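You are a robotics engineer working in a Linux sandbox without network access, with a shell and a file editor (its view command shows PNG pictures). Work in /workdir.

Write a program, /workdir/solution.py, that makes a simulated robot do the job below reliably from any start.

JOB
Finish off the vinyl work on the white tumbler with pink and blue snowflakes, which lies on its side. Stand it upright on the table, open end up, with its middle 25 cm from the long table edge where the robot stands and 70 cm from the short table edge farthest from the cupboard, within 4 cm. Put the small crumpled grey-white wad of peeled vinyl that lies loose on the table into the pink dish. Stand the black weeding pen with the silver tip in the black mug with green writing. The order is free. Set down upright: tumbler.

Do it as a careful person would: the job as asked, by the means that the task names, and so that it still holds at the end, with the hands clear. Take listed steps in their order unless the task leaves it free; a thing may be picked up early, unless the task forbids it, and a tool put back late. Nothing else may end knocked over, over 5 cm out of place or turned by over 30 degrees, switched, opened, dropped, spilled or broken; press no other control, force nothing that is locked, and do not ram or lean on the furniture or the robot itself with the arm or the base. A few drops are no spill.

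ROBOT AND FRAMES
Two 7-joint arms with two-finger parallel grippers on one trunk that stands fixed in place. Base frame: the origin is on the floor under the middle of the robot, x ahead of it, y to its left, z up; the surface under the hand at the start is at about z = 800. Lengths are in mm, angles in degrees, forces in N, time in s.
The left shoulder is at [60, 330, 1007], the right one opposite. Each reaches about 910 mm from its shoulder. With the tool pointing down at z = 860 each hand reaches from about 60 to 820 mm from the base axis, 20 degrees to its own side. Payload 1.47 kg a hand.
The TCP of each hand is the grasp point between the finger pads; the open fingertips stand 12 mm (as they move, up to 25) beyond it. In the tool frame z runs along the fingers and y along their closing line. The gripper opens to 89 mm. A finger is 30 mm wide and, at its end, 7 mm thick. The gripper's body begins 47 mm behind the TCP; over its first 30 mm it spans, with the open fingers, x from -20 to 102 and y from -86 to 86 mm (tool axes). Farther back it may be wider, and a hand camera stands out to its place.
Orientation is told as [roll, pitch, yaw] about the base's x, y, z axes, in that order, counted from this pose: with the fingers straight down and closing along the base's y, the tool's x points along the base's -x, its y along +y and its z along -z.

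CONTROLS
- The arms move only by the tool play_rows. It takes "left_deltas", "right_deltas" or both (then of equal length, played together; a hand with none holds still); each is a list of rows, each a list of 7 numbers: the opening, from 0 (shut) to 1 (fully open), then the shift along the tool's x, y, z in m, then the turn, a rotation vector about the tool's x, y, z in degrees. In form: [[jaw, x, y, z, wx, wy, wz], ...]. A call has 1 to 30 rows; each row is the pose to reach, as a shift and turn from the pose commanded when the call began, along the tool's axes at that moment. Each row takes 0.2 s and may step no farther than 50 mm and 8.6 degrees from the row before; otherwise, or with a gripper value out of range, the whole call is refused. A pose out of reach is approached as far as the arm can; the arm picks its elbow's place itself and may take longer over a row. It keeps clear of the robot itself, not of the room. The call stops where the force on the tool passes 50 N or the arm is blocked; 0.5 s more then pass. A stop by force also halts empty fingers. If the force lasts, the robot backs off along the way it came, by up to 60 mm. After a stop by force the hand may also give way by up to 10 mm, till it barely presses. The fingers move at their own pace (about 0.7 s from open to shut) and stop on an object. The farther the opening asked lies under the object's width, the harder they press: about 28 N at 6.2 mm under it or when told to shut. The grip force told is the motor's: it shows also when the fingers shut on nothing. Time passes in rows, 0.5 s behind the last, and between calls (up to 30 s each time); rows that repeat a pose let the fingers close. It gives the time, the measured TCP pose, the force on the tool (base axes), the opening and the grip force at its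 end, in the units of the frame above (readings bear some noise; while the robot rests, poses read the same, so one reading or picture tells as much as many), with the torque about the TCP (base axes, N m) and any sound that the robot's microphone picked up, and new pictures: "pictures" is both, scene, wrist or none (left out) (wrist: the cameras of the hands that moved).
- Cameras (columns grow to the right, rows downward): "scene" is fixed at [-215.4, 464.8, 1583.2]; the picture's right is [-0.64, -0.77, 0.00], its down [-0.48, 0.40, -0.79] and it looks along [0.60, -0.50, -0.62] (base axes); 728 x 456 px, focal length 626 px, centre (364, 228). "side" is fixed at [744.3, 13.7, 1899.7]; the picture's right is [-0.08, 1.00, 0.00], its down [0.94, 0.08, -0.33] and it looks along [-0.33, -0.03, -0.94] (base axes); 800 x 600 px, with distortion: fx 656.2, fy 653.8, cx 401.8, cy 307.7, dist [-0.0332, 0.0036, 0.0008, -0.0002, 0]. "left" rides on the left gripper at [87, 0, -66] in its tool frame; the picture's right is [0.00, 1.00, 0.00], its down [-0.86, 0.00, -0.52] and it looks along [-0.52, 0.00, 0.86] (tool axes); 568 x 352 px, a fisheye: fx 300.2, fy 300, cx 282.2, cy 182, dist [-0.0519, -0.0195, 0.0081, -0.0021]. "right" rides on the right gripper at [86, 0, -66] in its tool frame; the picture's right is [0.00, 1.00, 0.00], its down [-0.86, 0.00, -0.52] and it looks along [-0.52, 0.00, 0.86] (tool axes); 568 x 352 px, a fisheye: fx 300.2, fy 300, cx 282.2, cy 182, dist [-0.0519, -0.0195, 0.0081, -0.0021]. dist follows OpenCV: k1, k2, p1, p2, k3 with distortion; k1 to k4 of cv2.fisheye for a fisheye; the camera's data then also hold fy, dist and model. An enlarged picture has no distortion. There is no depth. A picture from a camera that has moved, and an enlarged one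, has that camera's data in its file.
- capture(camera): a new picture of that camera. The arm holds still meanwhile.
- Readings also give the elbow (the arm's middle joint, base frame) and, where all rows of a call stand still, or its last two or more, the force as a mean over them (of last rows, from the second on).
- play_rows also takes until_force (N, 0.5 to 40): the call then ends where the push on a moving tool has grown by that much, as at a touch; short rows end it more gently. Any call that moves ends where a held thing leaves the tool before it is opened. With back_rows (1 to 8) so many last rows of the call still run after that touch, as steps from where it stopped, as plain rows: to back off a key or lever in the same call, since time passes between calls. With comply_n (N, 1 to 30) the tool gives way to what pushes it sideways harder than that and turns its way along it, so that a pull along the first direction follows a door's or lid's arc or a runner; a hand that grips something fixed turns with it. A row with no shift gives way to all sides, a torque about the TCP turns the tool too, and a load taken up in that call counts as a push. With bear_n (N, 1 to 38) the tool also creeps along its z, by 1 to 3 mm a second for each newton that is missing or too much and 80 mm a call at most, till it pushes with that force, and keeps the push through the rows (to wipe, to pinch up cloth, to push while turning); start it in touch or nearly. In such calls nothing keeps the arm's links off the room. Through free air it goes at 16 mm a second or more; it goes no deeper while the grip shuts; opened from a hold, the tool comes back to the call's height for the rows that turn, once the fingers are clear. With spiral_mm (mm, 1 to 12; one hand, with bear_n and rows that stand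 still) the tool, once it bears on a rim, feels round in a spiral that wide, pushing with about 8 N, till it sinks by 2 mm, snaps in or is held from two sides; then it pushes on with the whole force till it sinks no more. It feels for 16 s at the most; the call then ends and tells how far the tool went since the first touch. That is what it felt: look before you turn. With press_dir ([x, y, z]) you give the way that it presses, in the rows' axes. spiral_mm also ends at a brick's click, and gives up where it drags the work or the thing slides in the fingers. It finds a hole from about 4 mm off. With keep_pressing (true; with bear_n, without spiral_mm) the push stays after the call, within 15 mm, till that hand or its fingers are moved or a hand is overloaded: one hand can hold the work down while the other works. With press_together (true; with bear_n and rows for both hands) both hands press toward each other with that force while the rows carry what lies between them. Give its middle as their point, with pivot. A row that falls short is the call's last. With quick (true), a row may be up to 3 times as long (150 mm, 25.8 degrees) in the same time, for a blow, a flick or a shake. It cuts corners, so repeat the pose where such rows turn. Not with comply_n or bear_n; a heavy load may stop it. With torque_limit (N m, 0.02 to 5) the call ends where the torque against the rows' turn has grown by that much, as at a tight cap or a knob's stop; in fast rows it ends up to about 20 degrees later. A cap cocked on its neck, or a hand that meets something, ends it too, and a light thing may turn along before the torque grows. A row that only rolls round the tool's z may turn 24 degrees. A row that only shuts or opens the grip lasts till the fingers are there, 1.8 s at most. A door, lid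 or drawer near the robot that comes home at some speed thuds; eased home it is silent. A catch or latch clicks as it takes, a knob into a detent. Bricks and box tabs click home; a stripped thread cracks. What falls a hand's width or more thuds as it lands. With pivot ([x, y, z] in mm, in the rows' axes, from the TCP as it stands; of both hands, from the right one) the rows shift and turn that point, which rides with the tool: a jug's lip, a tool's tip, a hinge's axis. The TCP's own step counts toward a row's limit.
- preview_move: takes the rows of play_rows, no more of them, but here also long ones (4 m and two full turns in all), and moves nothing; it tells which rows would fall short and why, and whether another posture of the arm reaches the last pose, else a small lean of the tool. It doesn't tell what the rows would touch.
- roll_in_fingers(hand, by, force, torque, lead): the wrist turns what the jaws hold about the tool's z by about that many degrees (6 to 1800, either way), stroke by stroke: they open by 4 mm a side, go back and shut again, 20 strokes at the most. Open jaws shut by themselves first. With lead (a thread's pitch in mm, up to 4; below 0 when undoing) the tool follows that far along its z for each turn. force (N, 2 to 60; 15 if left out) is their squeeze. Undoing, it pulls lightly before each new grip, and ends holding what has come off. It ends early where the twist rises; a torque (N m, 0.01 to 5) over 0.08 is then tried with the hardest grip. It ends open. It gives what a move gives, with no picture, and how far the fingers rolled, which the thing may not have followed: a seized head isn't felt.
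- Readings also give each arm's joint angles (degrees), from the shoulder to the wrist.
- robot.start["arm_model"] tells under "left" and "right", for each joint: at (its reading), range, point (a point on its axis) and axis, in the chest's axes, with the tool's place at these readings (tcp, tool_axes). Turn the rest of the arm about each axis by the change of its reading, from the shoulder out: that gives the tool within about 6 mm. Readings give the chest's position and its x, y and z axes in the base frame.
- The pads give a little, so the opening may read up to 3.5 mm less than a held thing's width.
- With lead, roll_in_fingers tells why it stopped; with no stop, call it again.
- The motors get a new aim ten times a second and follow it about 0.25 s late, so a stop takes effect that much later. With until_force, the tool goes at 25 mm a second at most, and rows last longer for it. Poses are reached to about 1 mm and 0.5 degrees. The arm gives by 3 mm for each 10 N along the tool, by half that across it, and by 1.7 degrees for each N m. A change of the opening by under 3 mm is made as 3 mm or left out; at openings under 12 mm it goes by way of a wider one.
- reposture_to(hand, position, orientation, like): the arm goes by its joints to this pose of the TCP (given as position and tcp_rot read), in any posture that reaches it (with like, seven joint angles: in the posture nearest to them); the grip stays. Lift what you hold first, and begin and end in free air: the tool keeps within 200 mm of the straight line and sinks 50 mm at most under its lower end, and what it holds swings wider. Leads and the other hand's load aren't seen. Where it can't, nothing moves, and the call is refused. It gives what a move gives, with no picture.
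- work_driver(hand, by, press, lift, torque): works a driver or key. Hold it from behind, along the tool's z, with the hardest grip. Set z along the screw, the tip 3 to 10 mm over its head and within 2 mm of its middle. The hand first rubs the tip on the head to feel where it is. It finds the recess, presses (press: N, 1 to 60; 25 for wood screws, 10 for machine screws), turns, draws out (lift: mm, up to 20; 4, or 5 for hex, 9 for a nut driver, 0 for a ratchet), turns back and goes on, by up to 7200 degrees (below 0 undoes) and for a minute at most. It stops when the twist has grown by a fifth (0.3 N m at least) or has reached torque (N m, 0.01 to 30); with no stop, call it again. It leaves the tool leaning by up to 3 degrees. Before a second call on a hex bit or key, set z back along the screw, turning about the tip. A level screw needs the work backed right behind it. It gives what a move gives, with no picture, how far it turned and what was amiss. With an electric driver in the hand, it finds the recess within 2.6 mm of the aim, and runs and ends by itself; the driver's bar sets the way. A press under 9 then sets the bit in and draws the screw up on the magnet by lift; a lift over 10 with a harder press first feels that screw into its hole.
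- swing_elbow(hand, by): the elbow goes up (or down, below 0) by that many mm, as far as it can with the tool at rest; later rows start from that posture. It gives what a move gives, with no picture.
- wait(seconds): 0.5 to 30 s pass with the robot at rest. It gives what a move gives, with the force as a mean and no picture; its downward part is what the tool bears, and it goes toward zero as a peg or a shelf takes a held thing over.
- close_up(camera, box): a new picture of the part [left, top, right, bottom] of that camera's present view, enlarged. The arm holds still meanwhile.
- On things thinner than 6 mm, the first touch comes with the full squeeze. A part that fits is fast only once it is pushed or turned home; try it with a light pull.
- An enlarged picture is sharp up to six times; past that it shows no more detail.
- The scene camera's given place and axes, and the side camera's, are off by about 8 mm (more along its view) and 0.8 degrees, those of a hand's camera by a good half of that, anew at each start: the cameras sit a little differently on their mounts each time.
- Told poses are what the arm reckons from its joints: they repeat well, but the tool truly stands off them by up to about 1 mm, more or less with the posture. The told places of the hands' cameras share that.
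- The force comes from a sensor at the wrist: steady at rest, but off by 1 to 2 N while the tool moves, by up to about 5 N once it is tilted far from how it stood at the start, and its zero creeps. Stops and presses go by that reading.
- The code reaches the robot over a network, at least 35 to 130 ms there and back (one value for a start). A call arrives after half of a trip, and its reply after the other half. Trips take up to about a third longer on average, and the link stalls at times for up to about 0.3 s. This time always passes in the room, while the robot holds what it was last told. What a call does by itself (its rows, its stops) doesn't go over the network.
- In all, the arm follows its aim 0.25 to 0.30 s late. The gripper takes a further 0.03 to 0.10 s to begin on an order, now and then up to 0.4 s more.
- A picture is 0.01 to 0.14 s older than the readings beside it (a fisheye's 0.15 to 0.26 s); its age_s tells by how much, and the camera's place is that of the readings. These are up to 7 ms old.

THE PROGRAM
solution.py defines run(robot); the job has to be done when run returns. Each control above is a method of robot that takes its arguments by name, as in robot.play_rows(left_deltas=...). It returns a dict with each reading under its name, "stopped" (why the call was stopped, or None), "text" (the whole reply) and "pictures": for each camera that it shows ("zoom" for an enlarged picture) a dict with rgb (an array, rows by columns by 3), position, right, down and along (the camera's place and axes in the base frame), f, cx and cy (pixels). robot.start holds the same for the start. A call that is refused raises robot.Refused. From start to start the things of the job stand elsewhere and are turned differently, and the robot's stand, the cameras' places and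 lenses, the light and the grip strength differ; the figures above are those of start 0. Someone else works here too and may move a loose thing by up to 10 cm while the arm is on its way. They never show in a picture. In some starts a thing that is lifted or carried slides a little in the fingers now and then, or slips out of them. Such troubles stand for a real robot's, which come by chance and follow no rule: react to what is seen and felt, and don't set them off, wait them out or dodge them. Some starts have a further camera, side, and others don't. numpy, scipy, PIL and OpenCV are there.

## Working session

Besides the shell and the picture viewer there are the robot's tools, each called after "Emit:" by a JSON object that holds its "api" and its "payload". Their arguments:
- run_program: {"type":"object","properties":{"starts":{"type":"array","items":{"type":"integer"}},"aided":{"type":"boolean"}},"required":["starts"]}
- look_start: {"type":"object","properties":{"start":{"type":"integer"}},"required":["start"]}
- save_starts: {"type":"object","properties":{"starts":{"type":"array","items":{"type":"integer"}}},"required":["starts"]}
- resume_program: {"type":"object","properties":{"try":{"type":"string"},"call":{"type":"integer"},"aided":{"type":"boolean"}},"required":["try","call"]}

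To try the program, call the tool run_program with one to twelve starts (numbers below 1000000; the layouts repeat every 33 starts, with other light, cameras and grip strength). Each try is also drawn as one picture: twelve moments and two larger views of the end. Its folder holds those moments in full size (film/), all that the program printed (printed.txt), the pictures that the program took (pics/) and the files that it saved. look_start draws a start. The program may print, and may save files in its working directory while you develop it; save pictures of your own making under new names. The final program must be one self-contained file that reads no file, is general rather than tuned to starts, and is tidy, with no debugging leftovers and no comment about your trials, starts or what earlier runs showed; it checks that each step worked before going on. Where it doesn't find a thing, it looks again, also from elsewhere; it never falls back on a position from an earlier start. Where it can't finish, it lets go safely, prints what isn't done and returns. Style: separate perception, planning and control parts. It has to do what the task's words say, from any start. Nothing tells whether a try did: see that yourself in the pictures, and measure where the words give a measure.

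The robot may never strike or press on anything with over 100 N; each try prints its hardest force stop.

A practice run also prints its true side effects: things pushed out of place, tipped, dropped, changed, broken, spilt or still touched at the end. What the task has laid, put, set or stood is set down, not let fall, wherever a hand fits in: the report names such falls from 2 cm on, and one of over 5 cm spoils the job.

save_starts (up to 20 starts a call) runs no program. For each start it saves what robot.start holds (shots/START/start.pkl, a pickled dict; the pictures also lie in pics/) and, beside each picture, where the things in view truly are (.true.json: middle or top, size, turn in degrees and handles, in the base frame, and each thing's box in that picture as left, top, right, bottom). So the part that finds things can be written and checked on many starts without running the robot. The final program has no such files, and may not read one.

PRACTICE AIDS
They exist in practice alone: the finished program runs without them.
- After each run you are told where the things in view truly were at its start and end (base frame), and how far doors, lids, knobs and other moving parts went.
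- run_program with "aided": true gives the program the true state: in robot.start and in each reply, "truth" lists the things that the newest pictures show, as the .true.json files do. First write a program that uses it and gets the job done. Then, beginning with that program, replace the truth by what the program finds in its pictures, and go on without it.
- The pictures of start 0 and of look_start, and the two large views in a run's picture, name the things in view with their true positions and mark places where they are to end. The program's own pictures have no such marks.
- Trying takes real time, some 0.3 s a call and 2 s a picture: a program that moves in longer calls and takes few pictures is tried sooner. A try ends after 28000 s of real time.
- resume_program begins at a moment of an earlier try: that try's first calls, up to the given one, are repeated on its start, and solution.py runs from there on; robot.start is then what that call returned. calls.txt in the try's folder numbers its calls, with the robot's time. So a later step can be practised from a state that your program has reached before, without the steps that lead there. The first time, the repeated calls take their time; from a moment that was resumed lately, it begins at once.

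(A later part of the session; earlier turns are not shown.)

```bash
cd /workdir; awk '/lower_to_touch/{f=1} f{print} /SETBACK/{f=0; n++; if(n==3) exit}' runs/010_start0/trace.txt | cut -c1-170; awk '/pick tumbler/{f=1} f{print} /SETBACK|is_in_place/{f=0}' runs/010_start0/trace.txt | grep -E '^  #|IN|SETB|lower|in_hand|carry' | grep -vE 'w 88.[789] 0.[0-9] $' | cut -c1-170
```

```text
lower_to_touch left P[481.4 158.1 830.2] x-15 z0 t0 -> -5.84  5.7s
  # 84 123.3 play l 1 [481.4, 157.5, 825.6] F [0.2, 0.0, 0.0] w 37.7 0.0 
  # 85 124.3 play l 1 [481.4, 157.5, 825.6] F [0.3, 0.0, 0.2] w 22.8 0.0 
  # 86 125.7 play l 1 [481.4, 157.5, 825.6] F [0.3, 0.1, 0.1] w 19.6 0.0 
  # 87 127.0 play l 1 [481.4, 157.5, 825.6] F [0.4, 0.0, 0.3] w 16.8 2.4 
  # 88 128.0 play l 1 [481.9, 157.8, 826.4] F [1.2, -0.6, 1.8] w 15.5 16.8 
  # 89 129.4 play l 3 [481.5, 158.0, 826.0] F [0.0, 0.0, 0.2] w 18.8 0.0 
  # 90 130.8 play l 3 [481.4, 157.8, 827.0] F [-0.2, 0.6, 2.8] w 15.3 27.6 
  # 91 132.1 play l 3 [480.8, 158.0, 856.5] F [0.2, 0.4, 0.2] w 14.8 28.1 
     IN wad [-1.4  1.4 20.5] tilt 8 z 828.0
  # 93 134.3 play l 15 [441.3, 148.3, 868.7] F [0.1, 0.1, 0.2] w 0.0 22.7 stopped in row 6 (left hand): the held thing left the tool; the commanded pose is now the 
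     IN wad [23.6 63.9 62.6] tilt 0 z 800.0
  # 94 135.7 play l 4 [441.4, 148.4, 928.5] F [0.0, 0.1, 0.0] w 0.0 22.6 
     IN wad [ 23.4  64.2 122.4] tilt 0 z 800.0
SETBACK Setback('the wad slipped out of the fingers')
lower_to_touch left P[421.4  82.3 830.2] x-45 z0 t0 -> -5.64  5.3s
  # 120 165.8 play l 1 [421.9, 82.3, 825.6] F [0.1, -0.2, 0.3] w 37.7 0.1 
  # 121 166.8 play l 1 [421.6, 82.2, 826.5] F [0.0, 0.0, 0.1] w 22.4 0.0 
  # 122 167.6 play l 1 [421.6, 82.2, 826.5] F [0.0, 0.0, 0.1] w 19.6 0.0 
  # 123 168.4 play l 1 [421.6, 82.2, 826.5] F [0.0, 0.0, 0.1] w 15.5 0.0 
  # 124 169.2 play l 1 [421.6, 82.2, 826.5] F [0.0, 0.0, 0.1] w 15.3 18.0 
  # 125 170.6 play l 3 [421.5, 82.1, 826.0] F [0.0, 0.0, 0.1] w 19.2 0.1 
  # 126 172.1 play l 3 [421.5, 82.1, 826.0] F [-0.1, 0.0, 0.1] w 15.5 27.8 
  # 127 173.2 play l 3 [421.3, 82.1, 855.8] F [0.4, 0.0, 0.3] w 15.5 28.3 
     IN wad [-2.9  0.3 19.8] tilt 0 z 830.0
  # 129 176.8 play l 25 [390.1, 105.3, 890.5] F [0.2, -0.1, 0.1] w 0.0 21.5 stopped in row 13 (left hand): the held thing left the tool; the commanded pose is now the
     IN wad [-16.2 -61.6  79.5] tilt 0 z 804.0
  # 130 178.4 play l 4 [390.4, 105.3, 951.0] F [0.1, 0.3, 0.1] w 0.0 21.6 
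     IN wad [-16.7 -61.6 140. ] tilt 0 z 804.0
SETBACK Setback('the wad slipped out of the fingers')
lower_to_touch right P[ 405.5 -195.6  830.2] x30 z0 t0 -> -5.94  6.6s
  # 211 260.4 play r 1 [404.9, -195.5, 825.5] F [0.7, 0.0, 0.3] w 38.4 0.1 
  # 212 261.4 play r 1 [405.1, -195.1, 826.5] F [0.6, 0.2, 0.2] w 22.4 0.2 
  # 213 262.2 play r 1 [405.0, -195.3, 825.2] F [0.7, -0.1, 0.3] w 19.6 0.0 
  # 214 263.0 play r 1 [405.1, -195.2, 826.5] F [0.7, 0.2, 0.4] w 15.5 0.5 
  # 215 264.0 play r 1 [405.3, -195.2, 826.3] F [0.9, 0.1, 0.3] w 15.5 14.8 
  # 216 265.4 play r 3 [405.4, -195.2, 826.4] F [1.1, 0.1, 0.3] w 18.8 0.1 
  # 217 266.8 play r 3 [405.4, -195.2, 826.4] F [0.9, 0.2, 0.3] w 15.3 28.2 
  # 218 268.0 play r 3 [405.0, -195.5, 855.9] F [0.7, 0.3, 0.0] w 15.3 28.0 
     IN wad [-1.2 -0.1 19.9] tilt 0 z 830.0
  # 220 270.9 play r 14 [376.4, 2.3, 875.4] F [1.0, 0.1, 0.2] w 0.0 23.1 stopped in row 9 (right hand): the held thing left the tool; the commanded pose is now the
     IN wad [-48.5  28.8  69.7] tilt 0 z 800.0
  # 221 272.3 play r 4 [376.2, 2.6, 935.4] F [0.7, 0.1, 0.0] w 0.0 22.9 
     IN wad [-48.8  29.1 129.5] tilt 0 z 800.0
SETBACK Setback('the wad slipped out of the fingers')
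  # 297 383.7 play l 1 [646.1, 160.5, 845.3] F [-0.3, 0.0, 0.7] w 80.8 0.1 
  # 298 385.0 play l 1 [646.1, 160.5, 845.3] F [-0.3, 0.0, 0.7] w 77.6 0.1 
  # 299 386.4 play l 1 [646.1, 160.6, 845.4] F [-0.1, 0.3, 0.8] w 73.6 0.6 
  # 300 387.9 play l 1 [646.1, 160.6, 845.5] F [-0.2, 0.0, 0.8] w 73.6 16.1 
  # 301 389.1 play l 3 [646.1, 160.6, 845.5] F [-0.3, 0.1, 0.7] w 77.6 0.1 
  # 302 390.5 play l 3 [646.2, 160.7, 845.6] F [-0.1, -0.1, 0.5] w 73.6 27.9 
  # 304 391.8 play l 3 [645.8, 160.9, 875.3] F [0.5, 1.0, 0.9] w 64.8 1.3 
     IN tumbler [ 0.3  0.1 38.4] tilt 90 z 799.0
  # 305 393.1 play l 3 [647.0, 159.6, 882.4] F [-2.9, 0.0, 8.9] w 56.0 27.5 
     IN tumbler [-0.6  0.9 45.6] tilt 90 z 800.0
  # 306 394.5 play l 4 [646.2, 159.5, 934.4] F [-0.2, -0.3, -2.4] w 56.0 27.6 
     IN tumbler [-0.2  1.1 45.6] tilt 90 z 851.0
SETBACK Setback('the tumbler slipped out of the fingers')
  # 338 437.1 play l 1 [475.3, 305.4, 845.3] F [0.0, 0.3, 0.5] w 80.8 0.1 
  # 339 438.4 play l 1 [475.3, 305.2, 845.4] F [0.1, 0.0, 0.7] w 78.0 0.4 
  # 340 439.8 play l 1 [475.3, 305.2, 845.4] F [0.0, 0.0, 0.8] w 74.1 0.1 
  # 341 441.1 play l 1 [475.2, 305.0, 845.5] F [0.0, 0.0, 0.8] w 73.6 18.6 
  # 342 442.3 play l 3 [475.2, 305.1, 845.5] F [0.0, 0.4, 0.6] w 77.1 0.1 
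  # 343 443.7 play l 3 [475.2, 305.0, 845.6] F [0.4, 0.3, 0.5] w 73.6 27.8 
  # 345 445.0 play l 3 [474.6, 304.8, 875.4] F [-0.3, 0.2, -2.0] w 73.6 28.0 
     IN tumbler [-4.6  0.3  8.4] tilt 90 z 817.0
  # 347 448.4 play l 26 [457.5, 299.3, 925.7] F [0.3, -0.3, 0.8] w 1.3 2.9 stopped in row 12 (left hand): the held thing left the tool; the commanded pose is now the
     IN tumbler [-23.   26.7  89.4] tilt 90 z 790.0
  # 348 449.7 play l 3 [457.6, 299.9, 925.6] F [0.1, 0.2, 1.1] w 0.0 20.1 
     IN tumbler [-23.   27.1  88.9] tilt 90 z 790.0
  # 349 451.2 play l 4 [457.3, 299.9, 985.7] F [0.2, 0.4, 0.8] w 0.0 20.6 
     IN tumbler [-53.8  54.7 132.5] tilt 90 z 790.0
SETBACK Setback('the tumbler slipped out of the fingers')
  # 374 481.5 play l 1 [477.7, 337.1, 845.1] F [-0.2, 0.3, 1.0] w 80.8 0.1 
  # 375 482.3 play l 1 [477.7, 337.1, 845.1] F [-0.1, 0.2, 1.0] w 78.0 0.0 
  # 376 483.6 play l 1 [477.7, 337.2, 845.1] F [-0.5, 0.9, 1.0] w 74.1 0.6 
  # 377 485.0 play l 1 [477.6, 337.2, 845.3] F [-0.4, 0.6, 1.3] w 74.1 18.2 
  # 378 486.4 play l 3 [477.6, 337.2, 845.3] F [-0.2, 0.3, 0.9] w 77.6 0.1 
  # 379 487.8 play l 3 [477.7, 337.3, 845.3] F [0.0, 0.5, 0.9] w 74.1 28.2 
  # 381 489.1 play l 3 [478.0, 337.5, 875.2] F [-0.2, 0.0, -2.2] w 74.1 27.1 
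     IN tumbler [-8.   1.   8.9] tilt 90 z 819.0
  # 383 494.3 play l 20 [429.1, 292.3, 943.7] F [0.3, 0.3, -1.5] w 74.1 27.7 
     IN tumbler [-7.1  0.1  7.6] tilt 0 z 833.0
carry_to_place -> Put P[428.1 292.2 913.6] x75 z75 t85 o88.8  21.5s
tumbler_in_hand -> Rod[-7.1  0.   5.5] b0 z-0.10 (0.952 [0.8 0.  0. ]) 
  # 385 496.1 play l 3 [427.4, 291.9, 927.5] F [0.3, 0.4, -1.5] w 74.1 28.0 
     IN tumbler [-7.8  0.6  8.2] tilt 0 z 817.0
  # 386 500.5 play l 27 [427.9, 291.5, 911.0] F [0.1, 0.5, 2.0] w 74.1 27.4 stopped in row 19 (left hand): the force on the tool changed by as much as was asked; the 
     IN tumbler [-7.3  0.1  8.4] tilt 0 z 800.0
lower_to_touch left P[428.1 292.2 913.6] x75 z75 t85 -> -2.58  13.9s
  # 387 501.7 play l 3 [427.9, 291.5, 911.0] F [0.3, 0.5, 1.2] w 77.1 0.0 
  # 388 502.9 play l 3 [427.9, 291.5, 911.0] F [0.4, 0.5, 1.1] w 80.4 0.1 
```

```bash
cd /workdir && ls && wc -l src/*.py && cat src/00_head.py src/10_things.py
```

```text
dev
exp
lib_dev.py
pics
runs
shots
solution.py
src
start0
trace.txt
   130 src/00_head.py
   174 src/10_things.py
   200 src/20_view.py
   115 src/21_table.py
   182 src/22_find.py
   186 src/23_rods.py
    54 src/24_clutter.py
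    78 src/25_checks.py
    88 src/30_arm.py
    61 src/31_room.py
   348 src/32_plan.py
   149 src/40_control.py
   230 src/50_observe.py
   223 src/51_job.py
  2218 total
"""Finish the vinyl work: wad into the dish, pen into the mug, tumbler upright.

Parts: geometry helpers, perception (pictures to things), planning (things to
hand poses), control (hand poses to robot calls) and the job that ties them.
Lengths are in mm and angles in degrees, in the robot's base frame.
"""
import itertools
from dataclasses import dataclass, field

import cv2
import numpy as np
from scipy import ndimage
from scipy.optimize import least_squares
from scipy.spatial.transform import Rotation

SIDES = ("left", "right")
UP = np.array([0.0, 0.0, 1.0])

# The job.
FROM_LONG_EDGE = 250.0
FROM_SHORT_EDGE = 700.0
GOAL_TOLERANCE = 40.0

# The things.
NOMINAL_TABLE_Z = 800.0
TUMBLER_RADIUS, TUMBLER_LENGTH = 37.0, 205.0
TUMBLER_WRAP = 213.0  # with the vinyl that stands over its bottom
DISH_RADIUS, DISH_HEIGHT, DISH_FLOOR_RADIUS, DISH_FLOOR = 54.0, 30.0, 33.0, 4.0
MUG_RADIUS, MUG_HEIGHT, MUG_FLOOR, MUG_HANDLE_REACH = 43.5, 89.0, 12.0, 77.0
PEN_RADIUS, PEN_LENGTH, PEN_CONE = 6.0, 137.0, 24.0
WAD_RADIUS, WAD_HEIGHT = 8.5, 12.0

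# The part of the room that is mapped, and the part in which the things are looked for.
SURVEY_LOW, SURVEY_HIGH = (100.0, -800.0), (980.0, 1150.0)
REACH_LOW, REACH_HIGH = (130.0, -700.0), (900.0, 700.0)

# The hand.
FULL_OPENING = 88.8
TOOL_DOWN = np.diag([-1.0, 1.0, -1.0])
CAMERA_PLACE = np.array([87.0, 0.0, -66.0])
CAMERA_TILT = 31.0


# ---------------------------------------------------------------------------
# Geometry
# ---------------------------------------------------------------------------

def other_side(side):
    return "right" if side == "left" else "left"


def unit(vector):
    vector = np.asarray(vector, float)
    return vector / np.linalg.norm(vector)


def heading(angle):
    """Level unit vector (or vectors) at the given angle from the base's x."""
    angle = np.radians(angle)
    return np.stack([np.cos(angle), np.sin(angle), np.zeros_like(angle)], -1)


def bearing(vector):
    return float(np.degrees(np.arctan2(vector[1], vector[0])))


def wrap(angle):
    return (angle + 180.0) % 360.0 - 180.0


def level_distance(a, b):
    return float(np.hypot(a[0] - b[0], a[1] - b[1]))


def at_height(point, z):
    return np.array([point[0], point[1], z], float)


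def turn_about(axis, angle):
    return cv2.Rodrigues(np.asarray(axis, float) * np.radians(angle))[0]


def turn_between(first, second):
    """Rotation vector (degrees, base axes) that takes one frame to the other."""
    return Rotation.from_matrix(second @ first.T).as_rotvec(degrees=True)


def tool_axes(yaw, tilt=0.0):
    """Fingers down with the camera toward `yaw`, then tipped toward the camera."""
    return turn_about(UP, yaw + 180.0) @ turn_about([0, 1, 0], tilt) @ TOOL_DOWN


@dataclass
class Pose:
    """Place and axes (as columns) of a tool."""
    p: np.ndarray
    axes: np.ndarray

    def shifted(self, shift):
        return Pose(self.p + shift, self.axes)

    def backed(self, distance):
        return self.shifted(-distance * self.axes[:, 2])

    def to_base(self, points):
        return self.p + np.asarray(points) @ self.axes.T

    def to_tool(self, points):
        return (np.asarray(points) - self.p) @ self.axes

    def distance_to(self, other):
        return float(np.linalg.norm(other.p - self.p))

    def angle_to(self, other):
        return float(np.linalg.norm(turn_between(self.axes, other.axes)))

    def steps_to(self, other, length, angle):
        """Poses along the straight way to `other`, no farther apart than given."""
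        shift, turn = other.p - self.p, turn_between(self.axes, other.axes)
        count = max(1, int(np.ceil(max(np.linalg.norm(shift) / length,
                                       np.linalg.norm(turn) / angle))))
        return [Pose(self.p + shift * k / count, turn_about(turn, k / count) @ self.axes)
                for k in range(1, count + 1)]


def read_pose(readings, side):
    turn = Rotation.from_euler("xyz", readings[f"{side}_tcp_rot"], degrees=True)
    return Pose(np.array(readings[f"{side}_position"], float), turn.as_matrix() @ TOOL_DOWN)


# ---------------------------------------------------------------------------
# What is known of the table and the things on it
# ---------------------------------------------------------------------------

def hoops(centres, axis, radius):
    """Points on circles of a radius around each of the centres."""
    across = unit(np.cross(axis, [0.1, 0.7, 0.7] if abs(axis[0]) > 0.5 else [1.0, 0.0, 0.0]))
    ring = heading(np.arange(0.0, 360.0, 20.0))[:, :2] @ [across, np.cross(axis, across)]
    return (np.reshape(centres, (-1, 1, 3)) + radius * ring).reshape(-1, 3)


@dataclass
class Rod:
    """The tumbler or the pen: `axis` runs from the end that is to stand."""
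    foot: np.ndarray
    axis: np.ndarray
    length: float
    radius: float

    def at(self, distance):
        return self.foot + np.multiply.outer(distance, self.axis)

    @property
    def centre(self):
        return self.at(self.length / 2)

    @property
    def lowest(self):
        ends = self.at(np.array([0.0, self.length]))
        return ends[:, 2].min() - self.radius * np.hypot(*self.axis[:2])

    @property
    def stands(self):
        return abs(self.axis[2]) > 0.7

    def reversed(self):
        return Rod(self.at(self.length), -self.axis, self.length, self.radius)

    def lying_on(self, table_z):
        """Where it would lie if it fell straight down."""
        axis = heading(bearing(self.axis))
        centre = at_height(self.centre, table_z + self.radius)
        return Rod(centre - self.length / 2 * axis, axis, self.length, self.radius)

    def centred(self):
        """In a tool's frame: as the closing fingers line it up between them."""
        return Rod(self.foot * [1, 0, 1], unit(self.axis * [1, 0, 1]), self.length, self.radius)

    def in_tool(self, pose):
        return Rod(pose.to_tool(self.foot), self.axis @ pose.axes, self.length, self.radius)

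    def in_base(self, pose):
        return Rod(pose.to_base(self.foot), pose.axes @ self.axis, self.length, self.radius)

    def spheres(self):
        count = int(self.length / self.radius) + 1
        centres = self.at(np.linspace(self.radius, self.length - self.radius, count))
        return np.c_[centres, np.full(count, self.radius)]

    def outlines(self):
        return [hoops(self.at(np.array([-6.0, self.length + 6.0])), self.axis, self.radius + 4.0)]

    def distance(self, points):
        along = (points - self.foot) @ self.axis
        beside = np.linalg.norm(points - self.at(along), axis=-1) - self.radius
        beyond = np.abs(along - self.length / 2) - self.length / 2
        return np.where((beside < 0) | (beyond < 0), np.maximum(beside, beyond),
                        np.hypot(beside, beyond))


def wall_distance(points, centre, low, high):
    """Distance to a round wall that runs from `low` to `high` (radius, height)."""
    offset = points - centre
    section = np.stack([np.hypot(offset[..., 0], offset[..., 1]), offset[..., 2]], -1) - low
    span = np.subtract(high, low)
    share = np.clip(section @ span / (span @ span), 0.0, 1.0)
    return np.linalg.norm(section - share[..., None] * span, axis=-1)


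@dataclass
class Wad:
    centre: np.ndarray

    def outlines(self):
        return [hoops(self.centre, UP, WAD_RADIUS + 3.0)]

    def distance(self, points):
        return np.linalg.norm(points - self.centre, axis=-1) - WAD_RADIUS


@dataclass
class Dish:
    """`centre` lies on the table; `scraps` are the wads that lie in the dish."""
    centre: np.ndarray
    scraps: list = field(default_factory=list)

    def moved_to(self, centre):
        return Dish(centre, [Wad(scrap.centre + centre - self.centre) for scrap in self.scraps])

    def outlines(self):
        return [np.vstack([hoops(self.centre, UP, DISH_FLOOR_RADIUS + 4.0),
                           hoops(self.centre + DISH_HEIGHT * UP, UP, DISH_RADIUS + 4.0)])]

    def distance(self, points):
        wall = wall_distance(points, self.centre, (DISH_FLOOR_RADIUS, 1.0),
                             (DISH_RADIUS - 1.0, DISH_HEIGHT - 1.0)) - 1.0
        return np.min([wall] + [scrap.distance(points) for scrap in self.scraps], axis=0)


@dataclass
class Mug:
    """`centre` lies on the table; `handle` is the handle's bearing, if it was seen."""
    centre: np.ndarray
    handle: float = None

    def outlines(self):
        parts = [hoops([self.centre, self.centre + MUG_HEIGHT * UP], UP, MUG_RADIUS + 4.0)]
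        if self.handle is not None:
            bow = [self.centre + reach * heading(self.handle) + height * UP
                   for reach in (MUG_RADIUS, MUG_HANDLE_REACH - 8.0) for height in (15.0, 80.0)]
            parts.append(hoops(bow, UP, 11.0))
        return parts

    def distance(self, points):
        radius = MUG_RADIUS - 2.0
        wall = wall_distance(points, self.centre, (radius, 0.0), (radius, MUG_HEIGHT - 2.0)) - 2.0
        radius = MUG_HANDLE_REACH - 16.0
        if self.handle is None:
            handle = wall_distance(points, self.centre, (radius, 0.0), (radius, 66.0)) - 16.0
        else:
            foot = self.centre + radius * heading(self.handle)
            handle = wall_distance(points, foot, (0.0, 0.0), (0.0, 66.0)) - 16.0
        return np.minimum(wall, handle)


@dataclass
class Scene:
    """All that is known; a thing that has not been found is None."""
    table_z: float = NOMINAL_TABLE_Z
    long_edge: tuple = None
    short_edge: tuple = None
    clutter: object = None
    tumbler: Rod = None
    pen: Rod = None
    wad: Wad = None
    dish: Dish = None
    mug: Mug = None
    look_alikes: list = field(default_factory=list)

    def inside_table(self, points):
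        """Distance from the nearer of the known edges (inward normal, offset)."""
        depths = [points @ edge[0] - edge[1] for edge in (self.long_edge, self.short_edge) if edge]
        return np.min(depths + [np.full(np.shape(points)[:-1], 1e3)], axis=0)

    def tumbler_goal(self):
        normals = np.array([self.long_edge[0][:2], self.short_edge[0][:2]])
        offsets = [self.long_edge[1] + FROM_LONG_EDGE, self.short_edge[1] + FROM_SHORT_EDGE]
        return at_height(np.linalg.solve(normals, offsets), self.table_z)

    def put_in_place(self, name, thing):
        """Notes the room that a thing takes up once it is where the job wants it."""
        if name == "wad":
            self.wad = None
        elif name == "pen":
            self.pen = Rod(self.mug.centre, UP, MUG_FLOOR + PEN_LENGTH, MUG_RADIUS + 20.0)
        else:
            self.tumbler = Rod(at_height(thing.foot, self.table_z), UP, thing.length, thing.radius)

    def things(self, without=None):
        names = ("tumbler", "pen", "wad", "dish", "mug")
        return [getattr(self, name) for name in names
                if name != without and getattr(self, name) is not None]
```

```bash
cd /workdir && cat src/40_control.py src/51_job.py
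```

```text
# ---------------------------------------------------------------------------
# Control
# ---------------------------------------------------------------------------

class Setback(Exception):
    """A step did not work out."""


class Hands:
    """Turns poses into robot calls and keeps the newest readings."""

    ROWS_PER_CALL = 30
    JAW_STEP = 3.5

    def __init__(self, robot):
        self.robot = robot
        self.readings = dict(robot.start)
        self.opening = {side: self.width(side) for side in SIDES}

    def note(self, reply):
        self.readings.update(reply)
        return reply

    def pose(self, side):
        return read_pose(self.readings, side)

    def joints(self, side):
        return np.array(self.readings[f"{side}_joint angles"], float)

    def width(self, side):
        return float(self.readings[f"{side}_grip_width"])

    def squeeze(self, side):
        return float(self.readings[f"{side}_finger_force"])

    def is_at(self, side, pose):
        return self.pose(side).distance_to(pose) < 5.0 and self.pose(side).angle_to(pose) < 3.0

    def rows(self, side, path):
        start = self.pose(side)
        jaw = float(np.clip(self.opening[side] / FULL_OPENING, 0.0, 1.0))
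        rows = [[jaw, *(start.to_tool(pose.p) / 1000.0),
                 *(turn_between(start.axes, pose.axes) @ start.axes)] for pose in path]
        return {f"{side}_deltas": np.array(rows).tolist()}

    def play(self, side, path, **options):
        """Follows a dense path; gives the reason if the robot stopped on the way."""
        while path:
            start = self.pose(side)
            path = start.steps_to(path[0], 45.0, 8.0) + path[1:]
            rows = list(itertools.takewhile(lambda pose: start.angle_to(pose) < 150.0,
                                            path[:self.ROWS_PER_CALL]))
            reply = self.note(self.robot.play_rows(**self.rows(side, rows), **options))
            if reply["stopped"]:
                return reply["stopped"]
            if self.pose(side).distance_to(rows[-1]) > 20.0:
                return "the arm fell short"
            path = path[len(rows):]
        return None

    def move(self, side, pose, step=30.0, **options):
        return self.play(side, self.pose(side).steps_to(pose, step, max(step / 5.0, 1.0)), **options)

    def can_play(self, side, path):
        """Asks the robot whether it would follow the path to its end."""
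        stride = int(np.ceil(len(path) / self.ROWS_PER_CALL))
        try:
            reply = self.robot.preview_move(**self.rows(side, path[::-stride][::-1]))
        except self.robot.Refused:
            return True
        return "would fall short" not in reply["text"]

    def jump(self, side, pose, posture):
        angles = Rotation.from_matrix(pose.axes @ TOOL_DOWN).as_euler("xyz", degrees=True)
        try:
            reply = self.robot.reposture_to(hand=side, position=pose.p.tolist(),
                                            orientation=angles.tolist(), like=posture.tolist())
        except self.robot.Refused as refusal:
            return str(refusal)
        return self.note(reply)["stopped"]

    def lower_to_touch(self, side, pose, force, margin, beyond, step):
        """Comes down on `pose`, slowly within the margin; gives how far over it the touch was."""
        stopped = (self.move(side, pose.shifted(margin * UP), 8.0, until_force=force + 3.0)
                   or self.move(side, pose.shifted(-beyond * UP), step, until_force=force))
        felt = stopped is not None and "force" in stopped
        return self.pose(side).p[2] - pose.p[2] if felt else None

    def grip(self, side, opening, rows=3):
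        self.opening[side] = min(opening, FULL_OPENING)
        return self.play(side, [self.pose(side)] * rows)

    def close_on(self, side, width):
        """Closes step by step till the fingers meet something, then grips it."""
        opening = min(self.opening[side], width + 3 * self.JAW_STEP)
        while opening > max(width - 9.0, 6.0) and self.squeeze(side) < 5.0:
            opening -= self.JAW_STEP
            stopped = self.grip(side, opening, rows=1)
            if stopped:
                return stopped
        return self.grip(side, self.width(side) + self.JAW_STEP) or self.grip(side, 0.0)

    def ease_open(self, side, opening):
        for _ in range(2):
            self.grip(side, self.width(side) + self.JAW_STEP)
        self.grip(side, max(opening, self.opening[side]))

    def picture(self, side):
        return self.note(self.robot.capture(camera=side))["pictures"][side]

    def enlarged(self, side, box):
        return self.note(self.robot.close_up(camera=side, box=box))["pictures"]["zoom"]


class Pilot:
    """Takes the empty hands from place to place."""

    def __init__(self, hands, planner):
        self.hands, self.planner = hands, planner

    def state(self, side):
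        return dict(side=side, start=self.hands.pose(side), joints=self.hands.joints(side),
                    opening=self.hands.opening[side],
                    idle_joints=self.hands.joints(other_side(side)))

    def follow(self, side, leg):
        if isinstance(leg, tuple):
            return self.hands.jump(side, *leg) is None
        return self.hands.can_play(side, leg) and self.hands.play(side, leg) is None

    def travel(self, side, goal):
        for attempt in range(3):
            if self.hands.is_at(side, goal):
                break
            if attempt == 2:
                escapes = itertools.islice(self.planner.escapes(**self.state(side)), 4)
                any(self.follow(side, path) for path in escapes)
            legs = self.planner.route(goal=goal, may_glide=attempt != 1, **self.state(side))
            all(self.follow(side, leg) for leg in legs or [])
        return self.hands.is_at(side, goal)

    def rest(self, side):
        return self.travel(side, self.planner.rest_pose(side))

    def send(self, side, goal):
        """Takes one hand to a goal, with the other out of its way."""
        return self.rest(other_side(side)) and self.travel(side, goal)


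# ---------------------------------------------------------------------------
# The job: doing
# ---------------------------------------------------------------------------

STEPS = {"wad": "put the wad of vinyl into the pink dish",
         "pen": "stand the weeding pen in the black mug",
         "tumbler": "stand the tumbler upright at its place"}
HELD_WIDTHS = {"wad": (5.0, 27.0), "pen": (9.5, 16.0), "tumbler": (68.0, 79.0)}


class Transfer:
    """One try to take a thing and set it down at its place."""

    def __init__(self, job, name):
        self.hands, self.pilot, self.planner = job.hands, job.pilot, job.planner
        self.observer, self.scene, self.name = job.observer, job.scene, name
        self.side = self.grasp = self.gripped_view = None
        self.trail = []

    @property
    def pose(self):
        return self.hands.pose(self.side)

    @property
    def thing(self):
        return self.grasp.held.in_base(self.pose)

    def view(self):
        return self.observer.view(self.side)

    def state(self):
        return dict(name=self.name, side=self.side, grasp=self.grasp, start=self.pose,
                    joints=self.hands.joints(self.side))

    def holds(self):
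        if self.hands.opening[self.side] > 0.0:
            return False
        if self.hands.squeeze(self.side) < 15.0:
            self.hands.grip(self.side, 0.0)
        low, high = HELD_WIDTHS[self.name]
        return low < self.hands.width(self.side) < high

    def run(self):
        before = self.observer.prepare(self.name)
        self.side, self.grasp = self.planner.pick(self.name)
        if self.grasp is None:
            raise Setback(f"no hand can take the {self.name} where it is")
        self.planner.failed.append((self.side, self.grasp.pose))
        self.hands.opening[self.side] = self.grasp.opening
        if not self.pilot.send(self.side, self.grasp.hover):
            raise Setback(f"the hand did not get to the {self.name}")
        try:
            self.take(before)
            self.planner.failed.pop()
            self.carry(densely(self.pose, [self.pose.shifted(30.0 * UP)], 10.0))
            {"wad": self.put_wad, "pen": self.put_pen, "tumbler": self.put_tumbler}[self.name]()
        except Exception:
            self.let_go()
            raise

    def take(self, before):
        hands, side, grasp = self.hands, self.side, self.grasp
        hands.grip(side, grasp.opening)
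        over = self.view()
        grasp.pose = grasp.pose.shifted(self.observer.confirm(self.name, before, over))
        hands.move(side, grasp.hover)
        if self.name == "tumbler":
            if (hands.move(side, grasp.pose, 8.0, until_force=6.0)
                    or not tumbler_is_unmoved(over, self.view(), self.scene.tumbler)):
                raise Setback("the tumbler did not come between the fingers")
        else:
            height = hands.lower_to_touch(side, grasp.pose, 2.0, margin=5.0, beyond=9.0, step=0.6)
            if height is None or height > 4.5:
                raise Setback(f"the fingers did not get down beside the {self.name}")
            hands.move(side, self.pose.shifted(1.6 * UP))
        if hands.close_on(side, grasp.width) or not self.holds():
            hands.opening[side] = grasp.opening
            raise Setback(f"the fingers did not close on the {self.name}")
        self.trail = [self.pose]
        if self.name == "tumbler":
            grasp.held = self.scene.tumbler.in_tool(self.pose).centred()
            self.gripped_view = self.view()

    def carry(self, path):
        """Follows a path with the thing; tells whether the hand got to its end."""
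        stopped = self.hands.play(self.side, path)
        reached = np.argmin([self.pose.distance_to(pose) + self.pose.angle_to(pose) for pose in path])
        self.trail += path[:reached + 1]
        self.check_hold()
        if stopped and "held thing" not in stopped:
            raise Setback(f"the way with the {self.name} was blocked")
        return not stopped

    def check_hold(self):
        if not self.holds():
            fallen = self.thing.lying_on(self.scene.table_z)
            setattr(self.scene, self.name, Wad(fallen.centre) if self.name == "wad" else fallen)
            raise Setback(f"the {self.name} slipped out of the fingers")

    def carry_to_place(self):
        """Carries the thing to over its place; gives the set-down from there."""
        for _ in range(5):
            _, put, path = self.planner.put(**self.state())
            if put is None:
                break
            self.planner.failed.append((self.side, put.pose))
            if self.hands.can_play(self.side, path + densely(put.hover, [put.pose] + put.retreat)):
                arrived = self.carry(path)
                self.planner.failed.pop()
                if arrived:
                    return put
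        raise Setback(f"there is no way to the place of the {self.name}")

    def set_down(self, put, force, beyond, highest):
        """Lowers the thing till it is borne, lets it go and takes the hand away."""
        height = self.hands.lower_to_touch(self.side, put.pose, force, 14.0, beyond, step=1.0)
        self.check_hold()
        if height is None and not beyond and self.hands.is_at(self.side, put.pose):
            height = 0.0
        if height is None or height > highest:
            raise Setback(f"the {self.name} did not come down at its place")
        self.scene.put_in_place(self.name, self.thing)
        self.hands.ease_open(self.side, put.opening)
        offset = self.pose.p - put.pose.p
        away = [pose.shifted(offset) for pose in put.retreat]
        self.hands.play(self.side, densely(self.pose, away, 15.0))

    def put_wad(self):
        put = self.carry_to_place()
        if self.observer.dish_has_moved(self.view()):
            put = self.carry_to_place()
        self.set_down(put, force=3.0, beyond=0.0, highest=16.0)

    def put_pen(self):
        error = pen_end_error(self.view(), self.thing)
        if error is not None and abs(error) > 12.0:
            raise Setback("the pen has shifted in the fingers")
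        path = self.planner.detour(target=self.scene.mug.centre + MUG_HEIGHT / 2 * UP, **self.state())
        if path and self.hands.can_play(self.side, path) and self.carry(path):
            self.observer.follow_mug(self.view())
        self.set_down(self.carry_to_place(), force=3.0, beyond=7.0, highest=45.0)

    def put_tumbler(self):
        put, gripped = self.carry_to_place(), self.grasp.held
        held = tumbler_in_hand(self.gripped_view, self.view(), gripped)
        if held and np.linalg.norm(held.foot - gripped.foot) > 10.0:
            self.grasp.held = held
            put = self.carry_to_place()
        self.set_down(put, force=4.0, beyond=13.0, highest=45.0)

    def let_go(self):
        """Lays a thing that is still held back where it lay, and takes the hand away."""
        hands, side, grasp = self.hands, self.side, self.grasp
        if self.trail and self.holds():
            rest = self.trail[0]
            hands.play(side, [pose for pose in self.trail[::-1] if pose.distance_to(rest) > 25.0])
            if self.holds():
                hands.lower_to_touch(side, rest, 3.0, margin=14.0, beyond=5.0, step=1.0)
                hands.ease_open(side, grasp.opening)
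        if hands.opening[side] > 0.0 and self.pose.distance_to(grasp.pose) <= grasp.standoff + 15.0:
            hands.grip(side, hands.opening[side])
            hands.move(side, grasp.hover, 15.0)
        else:
            hands.move(side, self.pose.shifted(60.0 * UP), 15.0)


class Job:
    ROUNDS, TRIES = 3, 3

    def __init__(self, robot):
        self.scene = Scene()
        self.hands = Hands(robot)
        self.planner = Planner(robot.start, self.scene)
        self.pilot = Pilot(self.hands, self.planner)
        self.observer = Observer(self.hands, self.pilot, self.planner, self.scene)
        self.troubles = (Setback, robot.Refused)
        self.handled, self.done, self.doubted = set(), set(), set()

    def check(self, name):
        self.doubted.discard(name)
        self.done.discard(name)
        try:
            if self.observer.is_in_place(name):
                self.scene.put_in_place(name, getattr(self.scene, name))
                self.done.add(name)
        except self.troubles as trouble:
            print(f"Could not check the {name}: {trouble}")

    def attempt(self, name):
        transfer = Transfer(self, name)
        try:
            transfer.run()
        except self.troubles as trouble:
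            print(f"Setback: {trouble}")
            if transfer.trail:
                self.doubted |= self.done
        if transfer.trail:
            self.handled.add(name)
        if name in self.handled:
            self.check(name)

    def work(self):
        self.observer.survey()
        for _ in range(self.ROUNDS):
            for name, _ in itertools.product(STEPS, range(self.TRIES)):
                if name not in self.done:
                    self.attempt(name)
            for name in sorted(self.doubted):
                self.check(name)

    def finish(self):
        for side in SIDES:
            self.pilot.rest(side)
        for name in STEPS:
            print(f"{'Done' if name in self.done else 'NOT done'}: {STEPS[name]}")


def run(robot):
    job = Job(robot)
    try:
        job.work()
    finally:
        job.finish()
```

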